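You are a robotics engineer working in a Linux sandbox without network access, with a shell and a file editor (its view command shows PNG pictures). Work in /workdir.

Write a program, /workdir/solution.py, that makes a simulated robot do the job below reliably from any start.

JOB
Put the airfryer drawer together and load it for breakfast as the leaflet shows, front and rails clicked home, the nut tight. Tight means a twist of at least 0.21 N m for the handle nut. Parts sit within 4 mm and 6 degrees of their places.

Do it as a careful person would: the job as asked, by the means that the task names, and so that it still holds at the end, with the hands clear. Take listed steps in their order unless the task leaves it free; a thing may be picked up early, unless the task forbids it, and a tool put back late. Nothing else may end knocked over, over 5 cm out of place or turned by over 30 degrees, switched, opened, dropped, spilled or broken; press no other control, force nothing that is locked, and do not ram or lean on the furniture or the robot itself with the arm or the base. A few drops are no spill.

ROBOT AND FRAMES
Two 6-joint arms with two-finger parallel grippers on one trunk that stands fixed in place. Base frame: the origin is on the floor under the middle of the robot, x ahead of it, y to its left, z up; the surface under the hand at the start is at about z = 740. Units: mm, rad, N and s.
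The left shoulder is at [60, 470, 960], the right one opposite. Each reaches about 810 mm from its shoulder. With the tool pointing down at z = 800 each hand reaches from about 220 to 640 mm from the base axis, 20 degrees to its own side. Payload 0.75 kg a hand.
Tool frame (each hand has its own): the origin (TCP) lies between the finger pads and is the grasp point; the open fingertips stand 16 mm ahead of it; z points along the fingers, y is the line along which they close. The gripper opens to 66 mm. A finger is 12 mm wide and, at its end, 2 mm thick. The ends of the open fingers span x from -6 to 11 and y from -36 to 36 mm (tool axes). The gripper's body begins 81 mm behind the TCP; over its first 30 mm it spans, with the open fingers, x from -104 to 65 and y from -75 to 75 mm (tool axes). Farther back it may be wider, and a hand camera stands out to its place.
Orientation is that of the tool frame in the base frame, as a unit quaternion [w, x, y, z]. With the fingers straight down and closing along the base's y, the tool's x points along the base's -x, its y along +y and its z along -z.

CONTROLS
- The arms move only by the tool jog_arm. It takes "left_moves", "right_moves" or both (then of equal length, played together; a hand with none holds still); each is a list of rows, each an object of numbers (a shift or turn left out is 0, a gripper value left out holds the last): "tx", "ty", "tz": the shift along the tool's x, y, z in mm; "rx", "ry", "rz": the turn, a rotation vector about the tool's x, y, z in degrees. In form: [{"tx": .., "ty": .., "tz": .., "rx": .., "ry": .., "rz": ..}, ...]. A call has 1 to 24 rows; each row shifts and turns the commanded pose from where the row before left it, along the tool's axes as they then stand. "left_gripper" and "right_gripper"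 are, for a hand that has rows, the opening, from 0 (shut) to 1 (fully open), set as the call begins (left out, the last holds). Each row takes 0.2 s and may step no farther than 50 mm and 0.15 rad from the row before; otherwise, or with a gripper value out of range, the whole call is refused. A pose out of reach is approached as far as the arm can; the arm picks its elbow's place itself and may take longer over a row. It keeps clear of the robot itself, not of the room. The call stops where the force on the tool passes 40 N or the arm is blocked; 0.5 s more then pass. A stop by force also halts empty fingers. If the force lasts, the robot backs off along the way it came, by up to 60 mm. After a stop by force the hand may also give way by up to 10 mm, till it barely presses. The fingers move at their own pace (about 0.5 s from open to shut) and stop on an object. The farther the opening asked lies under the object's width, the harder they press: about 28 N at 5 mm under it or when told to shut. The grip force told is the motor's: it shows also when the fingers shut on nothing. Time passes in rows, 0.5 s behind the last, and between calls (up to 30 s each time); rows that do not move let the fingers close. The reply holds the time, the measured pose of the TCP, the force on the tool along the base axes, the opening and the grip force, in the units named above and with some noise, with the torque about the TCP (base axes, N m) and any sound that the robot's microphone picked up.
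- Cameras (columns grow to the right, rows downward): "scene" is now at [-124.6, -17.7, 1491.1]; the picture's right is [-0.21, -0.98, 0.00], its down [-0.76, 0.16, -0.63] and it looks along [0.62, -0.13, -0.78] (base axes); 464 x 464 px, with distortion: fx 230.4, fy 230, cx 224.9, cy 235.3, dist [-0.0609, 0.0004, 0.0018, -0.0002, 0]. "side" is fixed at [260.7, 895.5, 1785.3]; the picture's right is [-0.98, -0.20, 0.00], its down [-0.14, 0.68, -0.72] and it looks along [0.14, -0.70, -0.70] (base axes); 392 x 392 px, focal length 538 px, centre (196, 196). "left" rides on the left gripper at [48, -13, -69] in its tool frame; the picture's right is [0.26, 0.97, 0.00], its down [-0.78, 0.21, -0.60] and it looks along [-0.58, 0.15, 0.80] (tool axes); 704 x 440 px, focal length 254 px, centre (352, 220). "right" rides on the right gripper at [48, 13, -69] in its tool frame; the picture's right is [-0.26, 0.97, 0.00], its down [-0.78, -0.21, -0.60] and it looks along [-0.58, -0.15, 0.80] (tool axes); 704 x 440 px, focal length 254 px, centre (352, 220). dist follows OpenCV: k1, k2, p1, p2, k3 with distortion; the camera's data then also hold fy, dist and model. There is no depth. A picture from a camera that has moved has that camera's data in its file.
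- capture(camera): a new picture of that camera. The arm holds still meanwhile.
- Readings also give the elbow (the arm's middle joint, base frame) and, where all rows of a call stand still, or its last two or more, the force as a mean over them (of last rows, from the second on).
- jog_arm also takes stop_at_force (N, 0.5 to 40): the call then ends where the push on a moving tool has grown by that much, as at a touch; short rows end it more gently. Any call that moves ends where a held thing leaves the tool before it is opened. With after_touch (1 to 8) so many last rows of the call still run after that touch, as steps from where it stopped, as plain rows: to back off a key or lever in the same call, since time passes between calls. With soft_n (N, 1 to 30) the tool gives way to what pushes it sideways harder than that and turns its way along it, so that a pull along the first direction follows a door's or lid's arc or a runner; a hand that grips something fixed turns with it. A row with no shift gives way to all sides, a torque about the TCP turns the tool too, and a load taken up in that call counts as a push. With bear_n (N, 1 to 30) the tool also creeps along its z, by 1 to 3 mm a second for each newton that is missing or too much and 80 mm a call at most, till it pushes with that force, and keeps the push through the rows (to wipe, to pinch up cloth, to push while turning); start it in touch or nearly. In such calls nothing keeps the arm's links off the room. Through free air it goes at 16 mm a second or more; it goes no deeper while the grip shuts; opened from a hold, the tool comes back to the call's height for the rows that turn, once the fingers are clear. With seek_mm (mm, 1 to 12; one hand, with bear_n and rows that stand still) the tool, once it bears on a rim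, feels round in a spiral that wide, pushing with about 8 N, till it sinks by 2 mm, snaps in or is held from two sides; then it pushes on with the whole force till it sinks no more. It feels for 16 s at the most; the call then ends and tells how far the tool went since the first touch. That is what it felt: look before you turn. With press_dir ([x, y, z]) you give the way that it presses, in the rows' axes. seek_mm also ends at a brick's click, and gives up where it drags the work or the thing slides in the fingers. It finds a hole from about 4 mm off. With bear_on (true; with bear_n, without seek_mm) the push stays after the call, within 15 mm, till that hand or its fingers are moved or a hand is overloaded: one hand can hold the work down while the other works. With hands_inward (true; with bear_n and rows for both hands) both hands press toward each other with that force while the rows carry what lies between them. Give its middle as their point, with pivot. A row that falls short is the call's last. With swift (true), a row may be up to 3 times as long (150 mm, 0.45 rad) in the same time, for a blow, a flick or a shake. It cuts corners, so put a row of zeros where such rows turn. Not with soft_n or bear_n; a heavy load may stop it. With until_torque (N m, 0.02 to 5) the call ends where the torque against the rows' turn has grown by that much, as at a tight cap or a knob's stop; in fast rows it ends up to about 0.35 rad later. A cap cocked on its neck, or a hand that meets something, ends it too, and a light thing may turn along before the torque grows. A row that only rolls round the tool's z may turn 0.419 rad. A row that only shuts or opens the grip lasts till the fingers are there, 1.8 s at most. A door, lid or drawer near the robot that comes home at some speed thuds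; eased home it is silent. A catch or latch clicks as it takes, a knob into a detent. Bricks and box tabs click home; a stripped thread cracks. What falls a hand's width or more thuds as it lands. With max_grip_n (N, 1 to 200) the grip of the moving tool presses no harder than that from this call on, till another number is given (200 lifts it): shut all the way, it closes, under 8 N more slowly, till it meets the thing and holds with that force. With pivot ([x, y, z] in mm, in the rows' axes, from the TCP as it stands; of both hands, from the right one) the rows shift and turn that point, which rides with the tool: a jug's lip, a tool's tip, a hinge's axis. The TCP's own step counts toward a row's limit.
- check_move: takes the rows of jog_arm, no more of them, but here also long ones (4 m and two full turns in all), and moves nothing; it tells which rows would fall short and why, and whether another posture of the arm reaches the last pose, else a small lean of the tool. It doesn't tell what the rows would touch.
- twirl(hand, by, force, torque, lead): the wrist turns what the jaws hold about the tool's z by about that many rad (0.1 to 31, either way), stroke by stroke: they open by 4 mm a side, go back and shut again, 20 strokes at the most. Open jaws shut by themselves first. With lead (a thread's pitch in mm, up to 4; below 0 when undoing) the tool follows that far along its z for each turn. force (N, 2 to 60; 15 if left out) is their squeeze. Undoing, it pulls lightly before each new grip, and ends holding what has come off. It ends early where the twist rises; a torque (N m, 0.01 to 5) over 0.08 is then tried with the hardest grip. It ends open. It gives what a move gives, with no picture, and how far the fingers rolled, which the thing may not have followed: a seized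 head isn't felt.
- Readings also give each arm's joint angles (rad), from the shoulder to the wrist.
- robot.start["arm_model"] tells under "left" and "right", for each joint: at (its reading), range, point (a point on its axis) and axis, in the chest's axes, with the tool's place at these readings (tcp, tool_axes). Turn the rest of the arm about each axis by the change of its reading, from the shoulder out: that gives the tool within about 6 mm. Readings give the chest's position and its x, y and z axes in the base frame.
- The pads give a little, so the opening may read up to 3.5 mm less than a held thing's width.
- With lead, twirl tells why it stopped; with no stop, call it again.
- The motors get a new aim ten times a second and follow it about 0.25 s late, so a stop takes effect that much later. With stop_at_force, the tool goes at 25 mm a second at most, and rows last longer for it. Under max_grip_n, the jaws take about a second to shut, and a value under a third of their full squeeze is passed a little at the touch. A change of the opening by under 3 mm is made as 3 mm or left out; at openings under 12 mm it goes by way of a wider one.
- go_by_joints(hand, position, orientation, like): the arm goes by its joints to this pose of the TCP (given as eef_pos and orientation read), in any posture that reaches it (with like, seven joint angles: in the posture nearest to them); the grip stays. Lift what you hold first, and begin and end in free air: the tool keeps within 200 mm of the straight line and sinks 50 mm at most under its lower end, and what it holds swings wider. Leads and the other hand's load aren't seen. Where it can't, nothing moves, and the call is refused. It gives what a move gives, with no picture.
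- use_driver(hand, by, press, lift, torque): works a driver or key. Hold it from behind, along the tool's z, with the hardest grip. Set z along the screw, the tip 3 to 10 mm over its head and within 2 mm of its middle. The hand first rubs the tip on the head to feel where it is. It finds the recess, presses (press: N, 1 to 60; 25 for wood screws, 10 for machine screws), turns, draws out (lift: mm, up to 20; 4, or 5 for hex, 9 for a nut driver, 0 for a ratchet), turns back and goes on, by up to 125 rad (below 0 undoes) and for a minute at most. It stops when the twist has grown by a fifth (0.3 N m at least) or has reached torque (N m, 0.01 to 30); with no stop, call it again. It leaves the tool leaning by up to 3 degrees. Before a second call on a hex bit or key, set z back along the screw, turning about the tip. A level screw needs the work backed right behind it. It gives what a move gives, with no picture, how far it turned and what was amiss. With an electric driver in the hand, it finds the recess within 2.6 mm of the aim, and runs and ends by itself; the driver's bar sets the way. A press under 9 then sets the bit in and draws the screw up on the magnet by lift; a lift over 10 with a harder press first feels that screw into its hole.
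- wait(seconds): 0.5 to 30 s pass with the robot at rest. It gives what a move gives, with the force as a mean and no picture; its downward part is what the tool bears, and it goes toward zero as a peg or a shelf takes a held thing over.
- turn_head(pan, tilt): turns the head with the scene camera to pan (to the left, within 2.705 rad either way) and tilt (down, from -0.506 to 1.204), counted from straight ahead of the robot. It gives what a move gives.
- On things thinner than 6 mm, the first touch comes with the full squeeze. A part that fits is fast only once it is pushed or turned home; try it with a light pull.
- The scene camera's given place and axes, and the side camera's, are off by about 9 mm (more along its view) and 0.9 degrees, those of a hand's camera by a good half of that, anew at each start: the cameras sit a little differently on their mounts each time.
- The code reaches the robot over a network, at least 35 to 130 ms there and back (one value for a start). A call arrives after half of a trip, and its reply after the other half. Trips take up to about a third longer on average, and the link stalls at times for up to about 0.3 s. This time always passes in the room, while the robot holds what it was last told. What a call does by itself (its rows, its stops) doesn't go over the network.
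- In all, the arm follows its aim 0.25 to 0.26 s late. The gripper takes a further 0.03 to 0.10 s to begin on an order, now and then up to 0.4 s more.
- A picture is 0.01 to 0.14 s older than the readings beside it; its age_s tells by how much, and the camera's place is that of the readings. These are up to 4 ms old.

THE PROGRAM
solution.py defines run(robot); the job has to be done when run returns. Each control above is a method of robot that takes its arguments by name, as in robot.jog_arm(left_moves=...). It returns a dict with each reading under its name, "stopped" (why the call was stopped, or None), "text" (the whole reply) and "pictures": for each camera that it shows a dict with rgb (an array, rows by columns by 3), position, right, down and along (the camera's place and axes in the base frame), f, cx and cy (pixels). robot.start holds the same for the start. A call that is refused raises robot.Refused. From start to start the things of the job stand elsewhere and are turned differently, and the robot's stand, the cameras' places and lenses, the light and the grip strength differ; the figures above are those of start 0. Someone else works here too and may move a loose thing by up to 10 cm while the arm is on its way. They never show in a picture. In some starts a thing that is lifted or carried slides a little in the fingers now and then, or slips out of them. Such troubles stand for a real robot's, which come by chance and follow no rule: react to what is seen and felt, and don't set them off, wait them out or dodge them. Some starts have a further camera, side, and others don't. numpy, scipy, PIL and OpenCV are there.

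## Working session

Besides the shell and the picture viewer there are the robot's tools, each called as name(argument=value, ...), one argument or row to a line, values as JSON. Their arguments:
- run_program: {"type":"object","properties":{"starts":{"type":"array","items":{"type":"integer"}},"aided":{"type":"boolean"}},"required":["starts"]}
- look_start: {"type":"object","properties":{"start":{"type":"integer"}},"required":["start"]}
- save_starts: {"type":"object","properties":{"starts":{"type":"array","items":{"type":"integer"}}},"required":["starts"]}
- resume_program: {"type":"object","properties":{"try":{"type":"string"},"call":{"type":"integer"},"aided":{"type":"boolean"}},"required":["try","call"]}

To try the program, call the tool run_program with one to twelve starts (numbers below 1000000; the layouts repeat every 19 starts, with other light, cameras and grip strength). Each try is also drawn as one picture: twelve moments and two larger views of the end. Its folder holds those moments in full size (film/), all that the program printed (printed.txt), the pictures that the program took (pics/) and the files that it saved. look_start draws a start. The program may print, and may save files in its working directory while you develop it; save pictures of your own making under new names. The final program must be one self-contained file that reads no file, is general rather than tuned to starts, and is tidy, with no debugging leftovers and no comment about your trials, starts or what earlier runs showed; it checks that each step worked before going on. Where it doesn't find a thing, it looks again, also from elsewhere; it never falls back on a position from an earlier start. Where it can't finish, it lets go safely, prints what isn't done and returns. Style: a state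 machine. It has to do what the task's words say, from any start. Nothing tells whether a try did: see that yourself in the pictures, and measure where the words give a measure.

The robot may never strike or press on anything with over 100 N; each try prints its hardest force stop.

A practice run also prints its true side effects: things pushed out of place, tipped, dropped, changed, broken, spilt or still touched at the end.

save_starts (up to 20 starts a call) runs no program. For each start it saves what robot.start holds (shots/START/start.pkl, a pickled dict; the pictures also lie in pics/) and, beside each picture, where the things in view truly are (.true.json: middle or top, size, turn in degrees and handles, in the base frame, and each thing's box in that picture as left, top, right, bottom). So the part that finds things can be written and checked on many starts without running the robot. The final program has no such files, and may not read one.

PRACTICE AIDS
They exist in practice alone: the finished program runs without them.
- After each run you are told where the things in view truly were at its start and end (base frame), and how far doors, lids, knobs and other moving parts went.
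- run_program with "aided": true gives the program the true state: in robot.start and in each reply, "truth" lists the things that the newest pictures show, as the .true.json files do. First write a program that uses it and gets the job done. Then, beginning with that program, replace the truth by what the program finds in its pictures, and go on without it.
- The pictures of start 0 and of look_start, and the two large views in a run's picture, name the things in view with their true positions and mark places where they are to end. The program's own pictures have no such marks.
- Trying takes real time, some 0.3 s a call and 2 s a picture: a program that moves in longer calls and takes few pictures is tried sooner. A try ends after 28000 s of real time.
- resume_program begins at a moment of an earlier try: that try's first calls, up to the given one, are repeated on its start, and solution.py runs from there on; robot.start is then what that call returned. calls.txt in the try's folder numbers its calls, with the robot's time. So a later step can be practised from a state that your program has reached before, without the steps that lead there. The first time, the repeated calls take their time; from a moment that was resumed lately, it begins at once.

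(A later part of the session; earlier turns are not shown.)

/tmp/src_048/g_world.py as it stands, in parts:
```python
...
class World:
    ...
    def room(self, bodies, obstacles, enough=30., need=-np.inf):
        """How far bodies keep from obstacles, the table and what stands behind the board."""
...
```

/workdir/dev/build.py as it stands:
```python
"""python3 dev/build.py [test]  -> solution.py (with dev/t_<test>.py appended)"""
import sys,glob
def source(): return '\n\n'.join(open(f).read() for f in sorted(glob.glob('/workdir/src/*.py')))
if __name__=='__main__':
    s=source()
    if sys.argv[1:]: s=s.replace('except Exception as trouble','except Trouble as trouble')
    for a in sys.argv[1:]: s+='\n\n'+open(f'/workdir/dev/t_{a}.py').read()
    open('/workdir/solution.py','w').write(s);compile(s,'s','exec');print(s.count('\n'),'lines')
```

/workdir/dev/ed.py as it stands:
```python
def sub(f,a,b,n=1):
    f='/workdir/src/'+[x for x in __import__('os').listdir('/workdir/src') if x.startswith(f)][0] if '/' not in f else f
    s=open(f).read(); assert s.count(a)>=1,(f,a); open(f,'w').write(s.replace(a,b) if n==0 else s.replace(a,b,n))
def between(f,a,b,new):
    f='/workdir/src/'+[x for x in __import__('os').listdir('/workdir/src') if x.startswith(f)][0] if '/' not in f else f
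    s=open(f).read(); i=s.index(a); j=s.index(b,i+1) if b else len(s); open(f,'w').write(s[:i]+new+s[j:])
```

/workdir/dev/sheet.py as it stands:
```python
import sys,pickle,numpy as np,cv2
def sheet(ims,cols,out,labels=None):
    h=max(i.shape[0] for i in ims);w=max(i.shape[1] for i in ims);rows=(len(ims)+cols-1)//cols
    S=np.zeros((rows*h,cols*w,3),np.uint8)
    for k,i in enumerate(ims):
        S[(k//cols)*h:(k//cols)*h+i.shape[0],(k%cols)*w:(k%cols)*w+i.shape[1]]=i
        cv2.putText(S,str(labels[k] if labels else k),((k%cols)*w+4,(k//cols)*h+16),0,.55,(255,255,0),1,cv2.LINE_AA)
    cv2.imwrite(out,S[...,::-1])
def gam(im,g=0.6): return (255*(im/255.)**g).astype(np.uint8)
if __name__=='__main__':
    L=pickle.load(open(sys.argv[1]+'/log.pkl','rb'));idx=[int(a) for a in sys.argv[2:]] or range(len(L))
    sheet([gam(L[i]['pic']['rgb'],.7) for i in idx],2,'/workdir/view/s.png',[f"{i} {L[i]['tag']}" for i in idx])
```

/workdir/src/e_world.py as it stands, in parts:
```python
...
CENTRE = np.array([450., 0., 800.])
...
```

```bash
cd /workdir/src; cat a_geom.py d_arm.py i_move.py
```

```text
import contextlib
import heapq
import itertools

import cv2
import numpy as np
from scipy.spatial import ConvexHull
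from scipy.spatial.transform import Rotation

DEG = np.pi / 180
EX, EY, UP = np.eye(3)


# ---------------------------------------------------------------- poses

def rot(v):
    """Rotation matrix of a rotation vector."""
    return cv2.Rodrigues(np.asarray(v, float))[0]


def rotvec(R):
    """Rotation vector of a rotation matrix."""
    v = np.array([R[2, 1] - R[1, 2], R[0, 2] - R[2, 0], R[1, 0] - R[0, 1]]) / 2
    s, c = np.linalg.norm(v), (np.trace(R) - 1) / 2
    if s < 1e-5 and c < 0:
        return cv2.Rodrigues(np.ascontiguousarray(R))[0].ravel()
    return v * (np.arctan2(s, c) / s) if s > 1e-12 else v


def rx(a):
    c, s = np.cos(a), np.sin(a)
    return np.array([[1, 0, 0], [0, c, -s], [0, s, c]])


def ry(a):
    c, s = np.cos(a), np.sin(a)
    return np.array([[c, 0, s], [0, 1, 0], [-s, 0, c]])


def rz(a):
    c, s = np.cos(a), np.sin(a)
    return np.array([[c, -s, 0], [s, c, 0], [0, 0, 1]])


def pose(p=(0, 0, 0), R=np.eye(3)):
    T = np.eye(4)
    T[:3, :3], T[:3, 3] = R, p
    return T


def inv(T):
    return pose(-T[:3, :3].T @ T[:3, 3], T[:3, :3].T)


def apply(T, points):
    return np.asarray(points, float) @ T[:3, :3].T + T[:3, 3]


def nudge(T, d):
    """T shifted by d[:3] and turned about its own origin by d[3:], both along the base's axes."""
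    return pose(T[:3, 3] + d[:3], rot(d[3:]) @ T[:3, :3])


def between(A, B):
    """The nudge that takes A to B."""
    return np.r_[B[:3, 3] - A[:3, 3], rotvec(B[:3, :3] @ A[:3, :3].T)]


def skew(v):
    return np.array([[0, -v[2], v[1]], [v[2], 0, -v[0]], [-v[1], v[0], 0]])


def unit(v):
    v = np.asarray(v, float)
    return v / np.maximum(np.linalg.norm(v, axis=-1, keepdims=True), 1e-12)


def wrap(a, period=2 * np.pi):
    return (a + period / 2) % period - period / 2


def yaw_of(T):
    return np.arctan2(T[1, 0], T[0, 0])


def square_up(M):
    """The rotation matrix nearest to M."""
    U, _, V = np.linalg.svd(M)
    return U @ V


def from_quaternion(q):
    q = unit(q)
    return np.eye(3) + 2 * q[0] * skew(q[1:]) + 2 * skew(q[1:]) @ skew(q[1:])


def to_quaternion(R):
    v = rotvec(R)
    a = np.linalg.norm(v)
    return [float(x) for x in (np.cos(a / 2), *(unit(v) * np.sin(a / 2)))]


def blend(A, B, t):
    return nudge(A, between(A, B) * t)
# ---------------------------------------------------------------- an arm: kinematics and friction

UPPER_ARM, FOREARM, HAND = np.array([59.55, 0., 300.]), 300., 199.8
UPPER, CROOK, REACH = np.linalg.norm(UPPER_ARM), np.arctan2(UPPER_ARM[0], UPPER_ARM[2]), 598.
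JOINT_LOW = np.array([-3., -1.75, .1, -2.6, .12, -3.])
JOINT_HIGH = np.array([3., 1.18, 3.05, 2.6, 2.15, 3.])
DOWN = np.diag([-1., 1., -1.])
OPEN = 66.
HAND_POINTS = np.array([(x, y, -90) for x in (-104, -48, 8, 65) for y in (-75, -25, 25, 75) if abs(x + 20) > 60 or abs(y) > 60]
                       + [(x, y, -170) for x in (-50, 50) for y in (-55, 55)]
                       + [(0, k * y, z) for k in (1, -1) for y, z in ((35, 16), (65, -40))], float)


class Trouble(Exception):
    """A step didn't go as planned."""


class Arm:
    """One arm, in the terms of its own readings. Its moves allow for the sag and the friction of its joints."""

    def __init__(self, rig, side):
        self.rig, self.side = rig, side
        self.sign = 1 if side == 'right' else -1
        self.shoulder = np.array([60., -470. * self.sign, 960.])
        self.q, self.width, self.twist, self.fresh = None, OPEN, 0., False
        self.aim, self.bias, self.in_step = None, np.zeros(6), False

    def chain(self, q):
        """The tool's pose, and the axis of each joint with a point on it."""
        R0 = rz(q[0])
        R1 = R0 @ ry(q[1])
        R2 = R1 @ ry(q[2])
        R3 = R2 @ rz(q[3])
        R4 = R3 @ ry(q[4])
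        elbow = self.shoulder + R1 @ UPPER_ARM
        wrist = elbow + R2[:, 2] * FOREARM
        return (pose(wrist + R4[:, 2] * HAND, R4 @ rz(q[5])),
                np.array([UP, R0[:, 1], R0[:, 1], R2[:, 2], R3[:, 1], R4[:, 2]]),
                np.array([self.shoulder, self.shoulder, elbow, wrist, wrist, wrist]))

    def forward(self, q):
        return self.chain(q)[0]

    def forearm(self, T):
        q = self.solve(T)
        return pose(self.shoulder + rz(q[0]) @ ry(q[1]) @ UPPER_ARM, rz(q[0]) @ ry(q[1] + q[2]))

    def stretch(self, T):
        """How far the wrist is from the shoulder with the tool at T, which may be many poses."""
        return np.linalg.norm(T[..., :3, 3] - T[..., :3, 2] * HAND - self.shoulder, axis=-1)

    def solve(self, T, near=None):
        """The joint angles that put the tool at T; the rolls may pass their limits to stay near the given angles."""
        x, y, z = np.moveaxis(T[..., :3, 3] - T[..., :3, 2] * HAND - self.shoulder, -1, 0)
        bend = np.arccos(np.clip((x * x + y * y + z * z - UPPER ** 2 - FOREARM ** 2) / (2 * UPPER * FOREARM), -1, 1))
        q0, q2 = np.arctan2(y, x), bend + CROOK
        q1 = np.arctan2(np.hypot(x, y), z) - CROOK - np.arctan2(FOREARM * np.sin(bend), UPPER + FOREARM * np.cos(bend))
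        c0, s0, c, s = (f(a)[..., None] for a in (q0, q1 + q2) for f in (np.cos, np.sin))
        out, aside, up = c0 * T[..., 0, :3] + s0 * T[..., 1, :3], c0 * T[..., 1, :3] - s0 * T[..., 0, :3], T[..., 2, :3]
        under, along = c * out - s * up, s * out + c * up
        q = np.stack([q0, q1, q2, np.arctan2(aside[..., 2], under[..., 2]), np.arccos(np.clip(along[..., 2], -1, 1)),
                      np.arctan2(along[..., 1], -along[..., 0])], -1)
        return q if near is None else near + wrap(q - near)

    @staticmethod
    def span(q):
        """How far the wrist is from the shoulder at these joint angles."""
        return np.sqrt(UPPER ** 2 + FOREARM ** 2 + 2 * UPPER * FOREARM * np.cos(np.maximum(q[..., 2] - CROOK, 0)))

    def trunk_gap(self, T):
        """How far the hand keeps from the robot's trunk and the arm's pedestal with the tool at T, which may be many poses."""
        X = HAND_POINTS @ T[..., :3, :3].swapaxes(-1, -2) + T[..., None, :3, 3]
        trunk = np.maximum(X[..., 0] - 185, X[..., 2] - 830)
        pedestal = np.maximum(np.linalg.norm(X[..., :2] - self.shoulder[:2], axis=-1) - 99, X[..., 2] - 940)
        return np.minimum(trunk, pedestal).min(-1)

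    def reaches(self, T, q, spare=0.):
        return (max(self.stretch(T) - 4, self.span(q)) < REACH - spare and np.all(q > JOINT_LOW) and np.all(q < JOINT_HIGH)
                and self.trunk_gap(T) > 3 * spare)

    def read(self, reply):
        self.q = self.solve(pose(reply[self.side + '_eef_pos'], from_quaternion(reply[self.side + '_orientation'])))
        self.width, self.fresh = reply[self.side + '_grip_width'], True
        self.twist = -self.forward(self.q)[:3, 2] @ reply[self.side + '_wrist_torque']

    def slack(self, q):
        """How far each joint's aim lies from it in the middle of its friction, and the half width of that."""
        upper, fore, hand = np.sin(q[1] + .196), np.sin(q[1] + q[2]), np.hypot(*self.forward(q)[:2, 2])
        shoulder, elbow = 21.5 * upper + 6.5 * fore + 3.3 * hand, 9 * fore + 4 * hand
        return (np.array([0, -shoulder, -elbow, 0, -3, 0]) / 1000,
                np.array([4.5, 4.6 + .38 * abs(shoulder), 6, 2.3, 1.2, 4.5]) / 1000)

    def rows_to(self, aims):
        """The rows that take the command through these joint angles."""
        rows, aims = [], aims[::-1]
        while aims:
            step = inv(self.forward(self.aim)) @ self.forward(aims[-1])
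            shift, turn = step[:3, 3], rotvec(step[:3, :3])
            n = int(max(np.linalg.norm(shift) / 45, np.linalg.norm(turn) / .14)) + 1
            if n > 1:
                aims += list(np.linspace(aims[-1], self.aim, n + 1)[1:-1])
            else:
                rows.append(dict(zip(('tx', 'ty', 'tz', 'rx', 'ry', 'rz'), map(float, np.r_[shift, turn / DEG]))))
                self.aim = aims.pop()
        return rows

    def jog(self, rows, **how):
        """Plays rows; tells why they were stopped or fell short, if they did."""
        for k in range(0, len(rows), 24):
            reply = self.rig.call('jog_arm', **{self.side + '_moves': rows[k:k + 24]}, **how)
            if reply['stopped']:
                self.lose_step()
                return reply['stopped']
            if 'out of reach' in reply['text']:
                self.lose_step()
                self.fall_in_step()
                return 'the pose is out of reach'
        return None

    def follow(self, path, settle=False, **how):
        """Goes through the joint angles of path. With settle, the joints end in the middle of their friction."""
        lean, last, aims = np.zeros(6), self.q, []
        for q in path:
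            lean = np.clip(lean + (q - last) / .002, -1, 1)
            sag, band = self.slack(q)
            aims.append(q + sag + self.bias + band * lean)
            last = q
        if settle:
            aims += [aims[-1], aims[-1], aims[-1] - band * lean * [1, 1, 1, 0, 0, 0]]
        start = self.q
        stopped = self.jog(self.rows_to(aims), **how)
        if not stopped:
            moved = np.abs(self.q - start) > .002
            self.bias += np.where(moved, .6, .3) * np.clip(path[-1] - self.q, -.03, .03) * [1, 1, 1, .5, .5, .5]
        return stopped

    def lose_step(self):
        """A stop leaves the command at the measured pose."""
        self.aim, self.in_step = self.q, False

    def fall_in_step(self):
        """Gives the arm an absolute command for the place where it is, which ends any push."""
        bias = self.bias * self.in_step
        aim = self.q + self.slack(self.q)[0] + bias
        T = self.forward(aim)
        like = np.insert(aim * [self.sign, 1, 1, self.sign, 1, self.sign], 2, 0)
        try:
            self.rig.call('go_by_joints', hand=self.side, position=T[:3, 3].tolist(),
                          orientation=to_quaternion(T[:3, :3]), like=like.tolist())
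            self.aim, self.bias, self.in_step = aim, bias, True
        except Trouble:
            self.in_step = False

    def bear(self, force, way, rows=8, **how):
        """Lets the tool creep along a way in its own axes until it presses with force, and eases off again."""
        self.rig.call('jog_arm', **{self.side + '_moves': [{'tz': 0}] * rows}, bear_n=force, press_dir=way.tolist(), **how)
        self.aim = self.q
        self.fall_in_step()

    def grip(self, width, squeeze=200., rows=({'tz': 0},), **how):
        return self.jog(list(rows), **{self.side + '_gripper': float(np.clip(width / OPEN, 0, 1))}, max_grip_n=squeeze, **how)

    def roll(self, width, squeeze, wait, angle, steps, **how):
        """Sets the grip, waits some rows for the fingers, and turns the tool about its own z."""
        self.aim = self.aim + [0, 0, 0, 0, 0, angle]
        return self.grip(width, squeeze, [{'tz': 0}] * wait + [{'rz': float(angle / DEG / steps)}] * steps, **how)


class Rig:
    """The robot: both arms, and whether its microphone has heard a catch take."""

    def __init__(self, robot):
        self.robot, self.clicked = robot, False
        self.arms = {side: Arm(self, side) for side in ('left', 'right')}
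        for arm in self.arms.values():
            arm.read(robot.start)
            arm.aim = arm.q + arm.slack(arm.q)[0]

    def call(self, control, **arguments):
        try:
            reply = getattr(self.robot, control)(**arguments)
        except self.robot.Refused as refusal:
            raise Trouble(f'{control} was refused: {refusal}')
        for arm in self.arms.values():
            if arm.side + '_eef_pos' in reply:
                arm.read(reply)
        self.clicked |= any(sound in str(reply.get('heard')) for sound in ('snap', 'click'))
        return reply
# ---------------------------------------------------------------- moving a hand among the things

def lifted(T, height):
    return pose(height * UP) @ T


def apart(A, B):
    """How far two poses are apart, a turn counting as its way at 100 mm."""
    d = between(A, B)
    return max(np.linalg.norm(d[:3]), 100 * np.linalg.norm(d[3:]))


class Mover:
    """Takes one hand to true poses, and looks through its camera."""

    def __init__(self, world, hand):
        self.world, self.hand, self.arm = world, hand, hand.arm

    def bodies(self, T):
        """The hand and its load with the tool at T."""
        shift = T @ inv(self.hand.T)
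        return self.hand.bodies(T) + [(thing.shape, shift @ thing.T) for thing in self.world.things if thing.rides_on(self.hand)]

    def joints(self, T):
        """The joint angles for T, which is first drawn toward the shoulder if it's too far away."""
        while self.arm.stretch(T) > 596:
            T = pose(2 * unit((self.arm.shoulder - apply(T, (0, 0, -HAND))) * [1, 1, .2])) @ T
        return self.hand.joints_for(T)

    def sampled(self, a, b, step):
        n = int(max(apart(self.arm.forward(a), self.arm.forward(b)) / step, np.abs(b - a).max() * 150 / step)) + 1
        return list(np.linspace(a, b, n + 1)[1:])

    def ascent(self, T, q, height, step):
        """The joint angles from q, at which the tool is at T, straight up to a height."""
        path = [q]
        for rise in np.linspace(0, height - T[2, 3], int((height - T[2, 3]) / step) + 2)[1:] if height > T[2, 3] else ():
            path.append(np.clip(path[-1] + wrap(self.joints(lifted(T, rise)) - path[-1]), JOINT_LOW, JOINT_HIGH))
        return path

    def route(self, goal, step):
        """A free way to the joint angles goal, as low as may be: up, across and down."""
        world, hand = self.world, self.hand
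        obstacles = world.obstacles(but=[hand])
        ends = [hand.T, hand.pose_at(goal)]
        rooms = [world.room(self.bodies(T), obstacles) for T in ends]
        trunk = min(15., self.arm.trunk_gap(np.array(ends)).min() - 4)

        def free(path, growth):
            for q in path[::max(1, int(24 / step))]:
                T = hand.pose_at(q)
                need = min(20., *(room - 2 + max(growth * apart(T, end), apart(T, end) / 4 - 40) for room, end in zip(rooms, ends)))
                if self.arm.trunk_gap(T) < trunk or not world.clear(self.bodies(T), obstacles, need):
                    return False
            return True

        low = min(T[2, 3] for T in ends)
        for height in (0, low + 35, low + 70, low + 110, low + 160, 1080):
            up, down = (self.ascent(T, q, height, step) for T, q in zip(ends, (self.arm.q, goal)))
            across = self.sampled(up[-1], down[-1], step)
            if free(across, .15) and free(up[1:] + down[1:], 0):
                return up[1:] + up[-1:] * (len(up) > 1) + across + down[::-1]
        return None

    def reach_one(self, goals):
        """Goes through free air to the first of some joint angles to which it finds a way, and tells whether there is one."""
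        for goal in itertools.islice(goals, 5):
            path = self.route(goal, 22. if self.hand.held else 36.)
            if path:
                stopped = self.arm.follow(path, settle=True)
                if stopped:
                    raise Trouble(f'the {self.arm.side} hand was stopped on its way: {stopped}')
                return True
        return False

    def travel(self, T):
        if not self.reach_one([self.joints(T)]):
            raise Trouble(f'the {self.arm.side} hand has no free way')

    def line(self, goal, step):
        """The joint angles along a straight line from the tool's pose to goal."""
        start, path = self.hand.T, [self.arm.q]
        n = int(apart(start, goal) / step) + 1
        for k in range(1, n + 1):
            path.append(self.hand.joints_for(blend(start, goal, k / n), path[-1]))
        return path[1:]

    def glide(self, goal, step=10., settle=True, **how):
        """Goes straight to goal; tells why it was stopped, if it was."""
        return self.arm.follow(self.line(goal, step), settle=settle, **how)

    def come_to(self, goal, within=.7, tries=4):
        """Goes to a goal nearby until the readings agree with it."""
        for _ in range(tries):
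            if apart(self.hand.T, goal) < within or self.glide(goal, 6.):
                break
        return apart(self.hand.T, goal)

    def park(self):
        """Holds the hand up at its own side, out of the other's way."""
        T = pose((450, -430 * self.arm.sign, 1150), ry(-80 * DEG) @ DOWN)
        if apart(self.arm.forward(self.arm.q), T) > 40:
            self.travel(self.hand.pose_at(self.arm.solve(T)))
        if not self.arm.in_step:
            self.arm.fall_in_step()

    def face(self, target, distance, heights=(90, 75, 60), across=None):
        """Turns the camera on target, with the picture's width along the direction across if one is given."""
        world, hand = self.world, self.hand

        def cost(view):
            T, q, (height, _) = view
            wide = T[:3, :3] @ hand.camera.local[:3, 0]
            askew = 0 if across is None else 2 * np.arccos(min(1, abs(wide @ across)))
            return abs(heights[0] - height) / 25 + askew + .4 * abs(q[3]) + .25 * np.abs(q - self.arm.q).sum()

        if self.arm.width < OPEN - 5:
            self.arm.grip(OPEN)
        obstacles = world.obstacles(but=[hand])
        views = sorted(world.views(hand, target, distance, heights), key=cost)[:40]
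        return self.reach_one(q for T, q, _ in views if world.clear(self.bodies(T), obstacles, 20))

    def watch(self, part, base):
        """Puts the camera where it can best tell how a part stands to the one that is to take it, if it can."""
        world, hand, now = self.world, self.hand, self.arm.q
        obstacles, other, options = world.obstacles(but=[hand]), world.other(hand).bodies(), {}
        for distance in (230, 310, 400):
            views = world.views(hand, (part.middle + base.middle) / 2, distance, (28, 42, 58), range(0, 360, 45))
            for T, q, way in sorted(views, key=lambda view: np.abs(view[1] - now).sum() + 2 * abs(view[1][3])):
                if (way in options or q[4] < .3 or abs(q[3]) > 1.9 or not world.clear(hand.bodies(T), obstacles, 25)
                        or least_gap(hand.bodies(T), other, 70, 70) < 70):
                    continue
                self.arm.q = q
                cost = np.log(vagueness(world, hand.camera.picture, part, base)) + .05 * np.abs(q - now).sum()
                options[way] = cost + .5 * hand.misgivings(T), q
                self.arm.q = now
            if len(options) > 5:
                break
        return self.reach_one(q for _, q in sorted(options.values(), key=lambda option: option[0]))


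def vagueness(world, picture, part, base):
    """About how far off a picture from its camera's present place would leave the part's foot, sideways of base."""
    at = np.c_[np.eye(3), -skew(part.T[:3, 3] - CENTRE)][:2]
    total = 0
    for thing in (part, base):
        about = np.linalg.inv(twist(thing.middle))
        H = about.T @ np.diag(spread(4., 3.) ** -2.) @ about
        edges = world.in_view(picture, thing)
        if len(edges):
            J = Trace(picture, thing, edges).J
            H += J.T @ (J * edges.weight[:, None]) / (1 + edges.weight.sum() / 60)
        total += np.trace(at @ np.linalg.solve(H, at.T))
    return np.sqrt(total)
```

```bash
cd /workdir/dev; cat > lint.py <<'E'
import ast,re,collections,build
s=build.source();t=ast.parse(s);names=collections.Counter(re.findall(r'[A-Za-z_]\w*',re.sub(r'""".*?"""','',s,flags=re.S)))
for n in ast.walk(t):
    if isinstance(n,(ast.FunctionDef,ast.ClassDef)) and names[n.name]<2 and not n.name.startswith('__'): print('unused def',n.name)
    if isinstance(n,ast.Name) and isinstance(n.ctx,ast.Store) and names[n.id]<2: print('unused name',n.id)
    if isinstance(n,ast.FunctionDef):
        used={x.id for x in ast.walk(n) if isinstance(x,ast.Name) and isinstance(x.ctx,ast.Load)}
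        for a in n.args.args:
            if a.arg not in used and a.arg!='self': print('unused arg',n.name,a.arg)
        for x in ast.walk(n):
            if isinstance(x,ast.Name) and isinstance(x.ctx,ast.Store) and x.id not in used and x.id!='_': print('unused local',n.name,x.id)
st={x.attr for x in ast.walk(t) if isinstance(x,ast.Attribute) and isinstance(x.ctx,ast.Store)};ld={x.attr for x in ast.walk(t) if isinstance(x,ast.Attribute) and isinstance(x.ctx,ast.Load)}
print('attrs never read',st-ld)
print('longest',sorted((len(l) for l in s.split('\n')))[-5:])
print([l for l in s.split('\n') if '#' in l and '# ----' not in l])
print(re.findall(r'.*(?:truth|trial|debug|start \d|earlier run).*',s))
E
python3 lint.py; python3 build.py log
```

```text
unused def run
attrs never read {'uv', 'tilt'}
longest [135, 135, 137, 140, 141]
['# Straight edges of a finger as its camera sees them: two ends, and the way from the dark side to the light one.', "# Colours by their brightness and the logarithms of red over green and green over blue, all beside the board's white.", '    # room', '    # pictures', '    # looking', '    # holding', '    # turning the nut', '    # finding the parts', '    # choosing the next step', '    # taking a part to its place', '    # the nut', '    # the end, and trouble']
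[]
3115 lines
```

```bash
cd /workdir/src; grep -n "\.uv\b" *.py ../dev/t_log.py ../dev/lib.py; grep -n "\.tilt\b" *.py ../dev/t_log.py | cut -c1-160
```

```text
f_sight.py:178:        self.J, self.weight, self.uv = np.c_[slope, np.cross(room.point - CENTRE, slope)], edges.weight, uv
j_grasp.py:20:        self.release, self.inside, self.bears, self.tilt = width + slack, inside, bears, tilt
../dev/t_log.py:63:    return f"{p.part.name} cost {p.cost:.1f} {p.hand.arm.side} tilt {p.grasp.tilt} at {p.grasp.point}"+(f" > {p.second.tilt}" if p.second els
```

```bash
cd /workdir/dev; cat > e1.py <<'E'
from ed import *
sub('f_','self.J, self.weight, self.uv = np.c_[slope, np.cross(room.point - CENTRE, slope)], edges.weight, uv','self.J, self.weight = np.c_[slope, np.cross(room.point - CENTRE, slope)], edges.weight')
sub('j_','self.release, self.inside, self.bears, self.tilt = width + slack, inside, bears, tilt','self.release, self.inside, self.bears = width + slack, inside, bears')
E
python3 e1.py; sed -i 's/tilt {p.grasp.tilt} at/lean {np.arccos(-p.grasp.T[2,2].clip(-1,1))\/DEG:.0f} at/; s/f" > {p.second.tilt}"/" > handover"/' t_log.py; grep -n "lean {" t_log.py | cut -c1-200; sed -n 165,182p ../src/f_sight.py; python3 build.py log
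```

```text
63:    return f"{p.part.name} cost {p.cost:.1f} {p.hand.arm.side} lean {np.arccos(-p.grasp.T[2,2].clip(-1,1))/DEG:.0f} at {p.grasp.point}"+(" > handover" if p.second else '')+(' final' if p.final else


class Trace:
    """The edges of one frame in one picture, as the filter now has them, and the picture's edges beside them."""

    def __init__(self, picture, frame, edges, reach=0):
        C, room = picture.camera.T, edges.moved(frame.T)
        X = apply(inv(C), room.point)
        uv = picture.project(X)
        along = unit(picture.project(X + .1 * room.along @ C[:3, :3]) - uv)
        normal = along[:, ::-1] * [-1, 1]
        normal *= np.sign(np.sum(normal * (picture.project(X + .1 * room.out @ C[:3, :3]) - uv), 1) + 1e-12)[:, None]
        slope = picture.focal[0] / X[:, 2:] * np.c_[normal, -np.sum(normal * X[:, :2], 1) / X[:, 2]] @ C[:3, :3].T
        self.J, self.weight = np.c_[slope, np.cross(room.point - CENTRE, slope)], edges.weight
        self.G = frame.motion() - picture.camera.motion()
        if reach:
            self.place, self.clear = picture.edges_across(uv, normal, edges.tone, reach)

3115 lines
```

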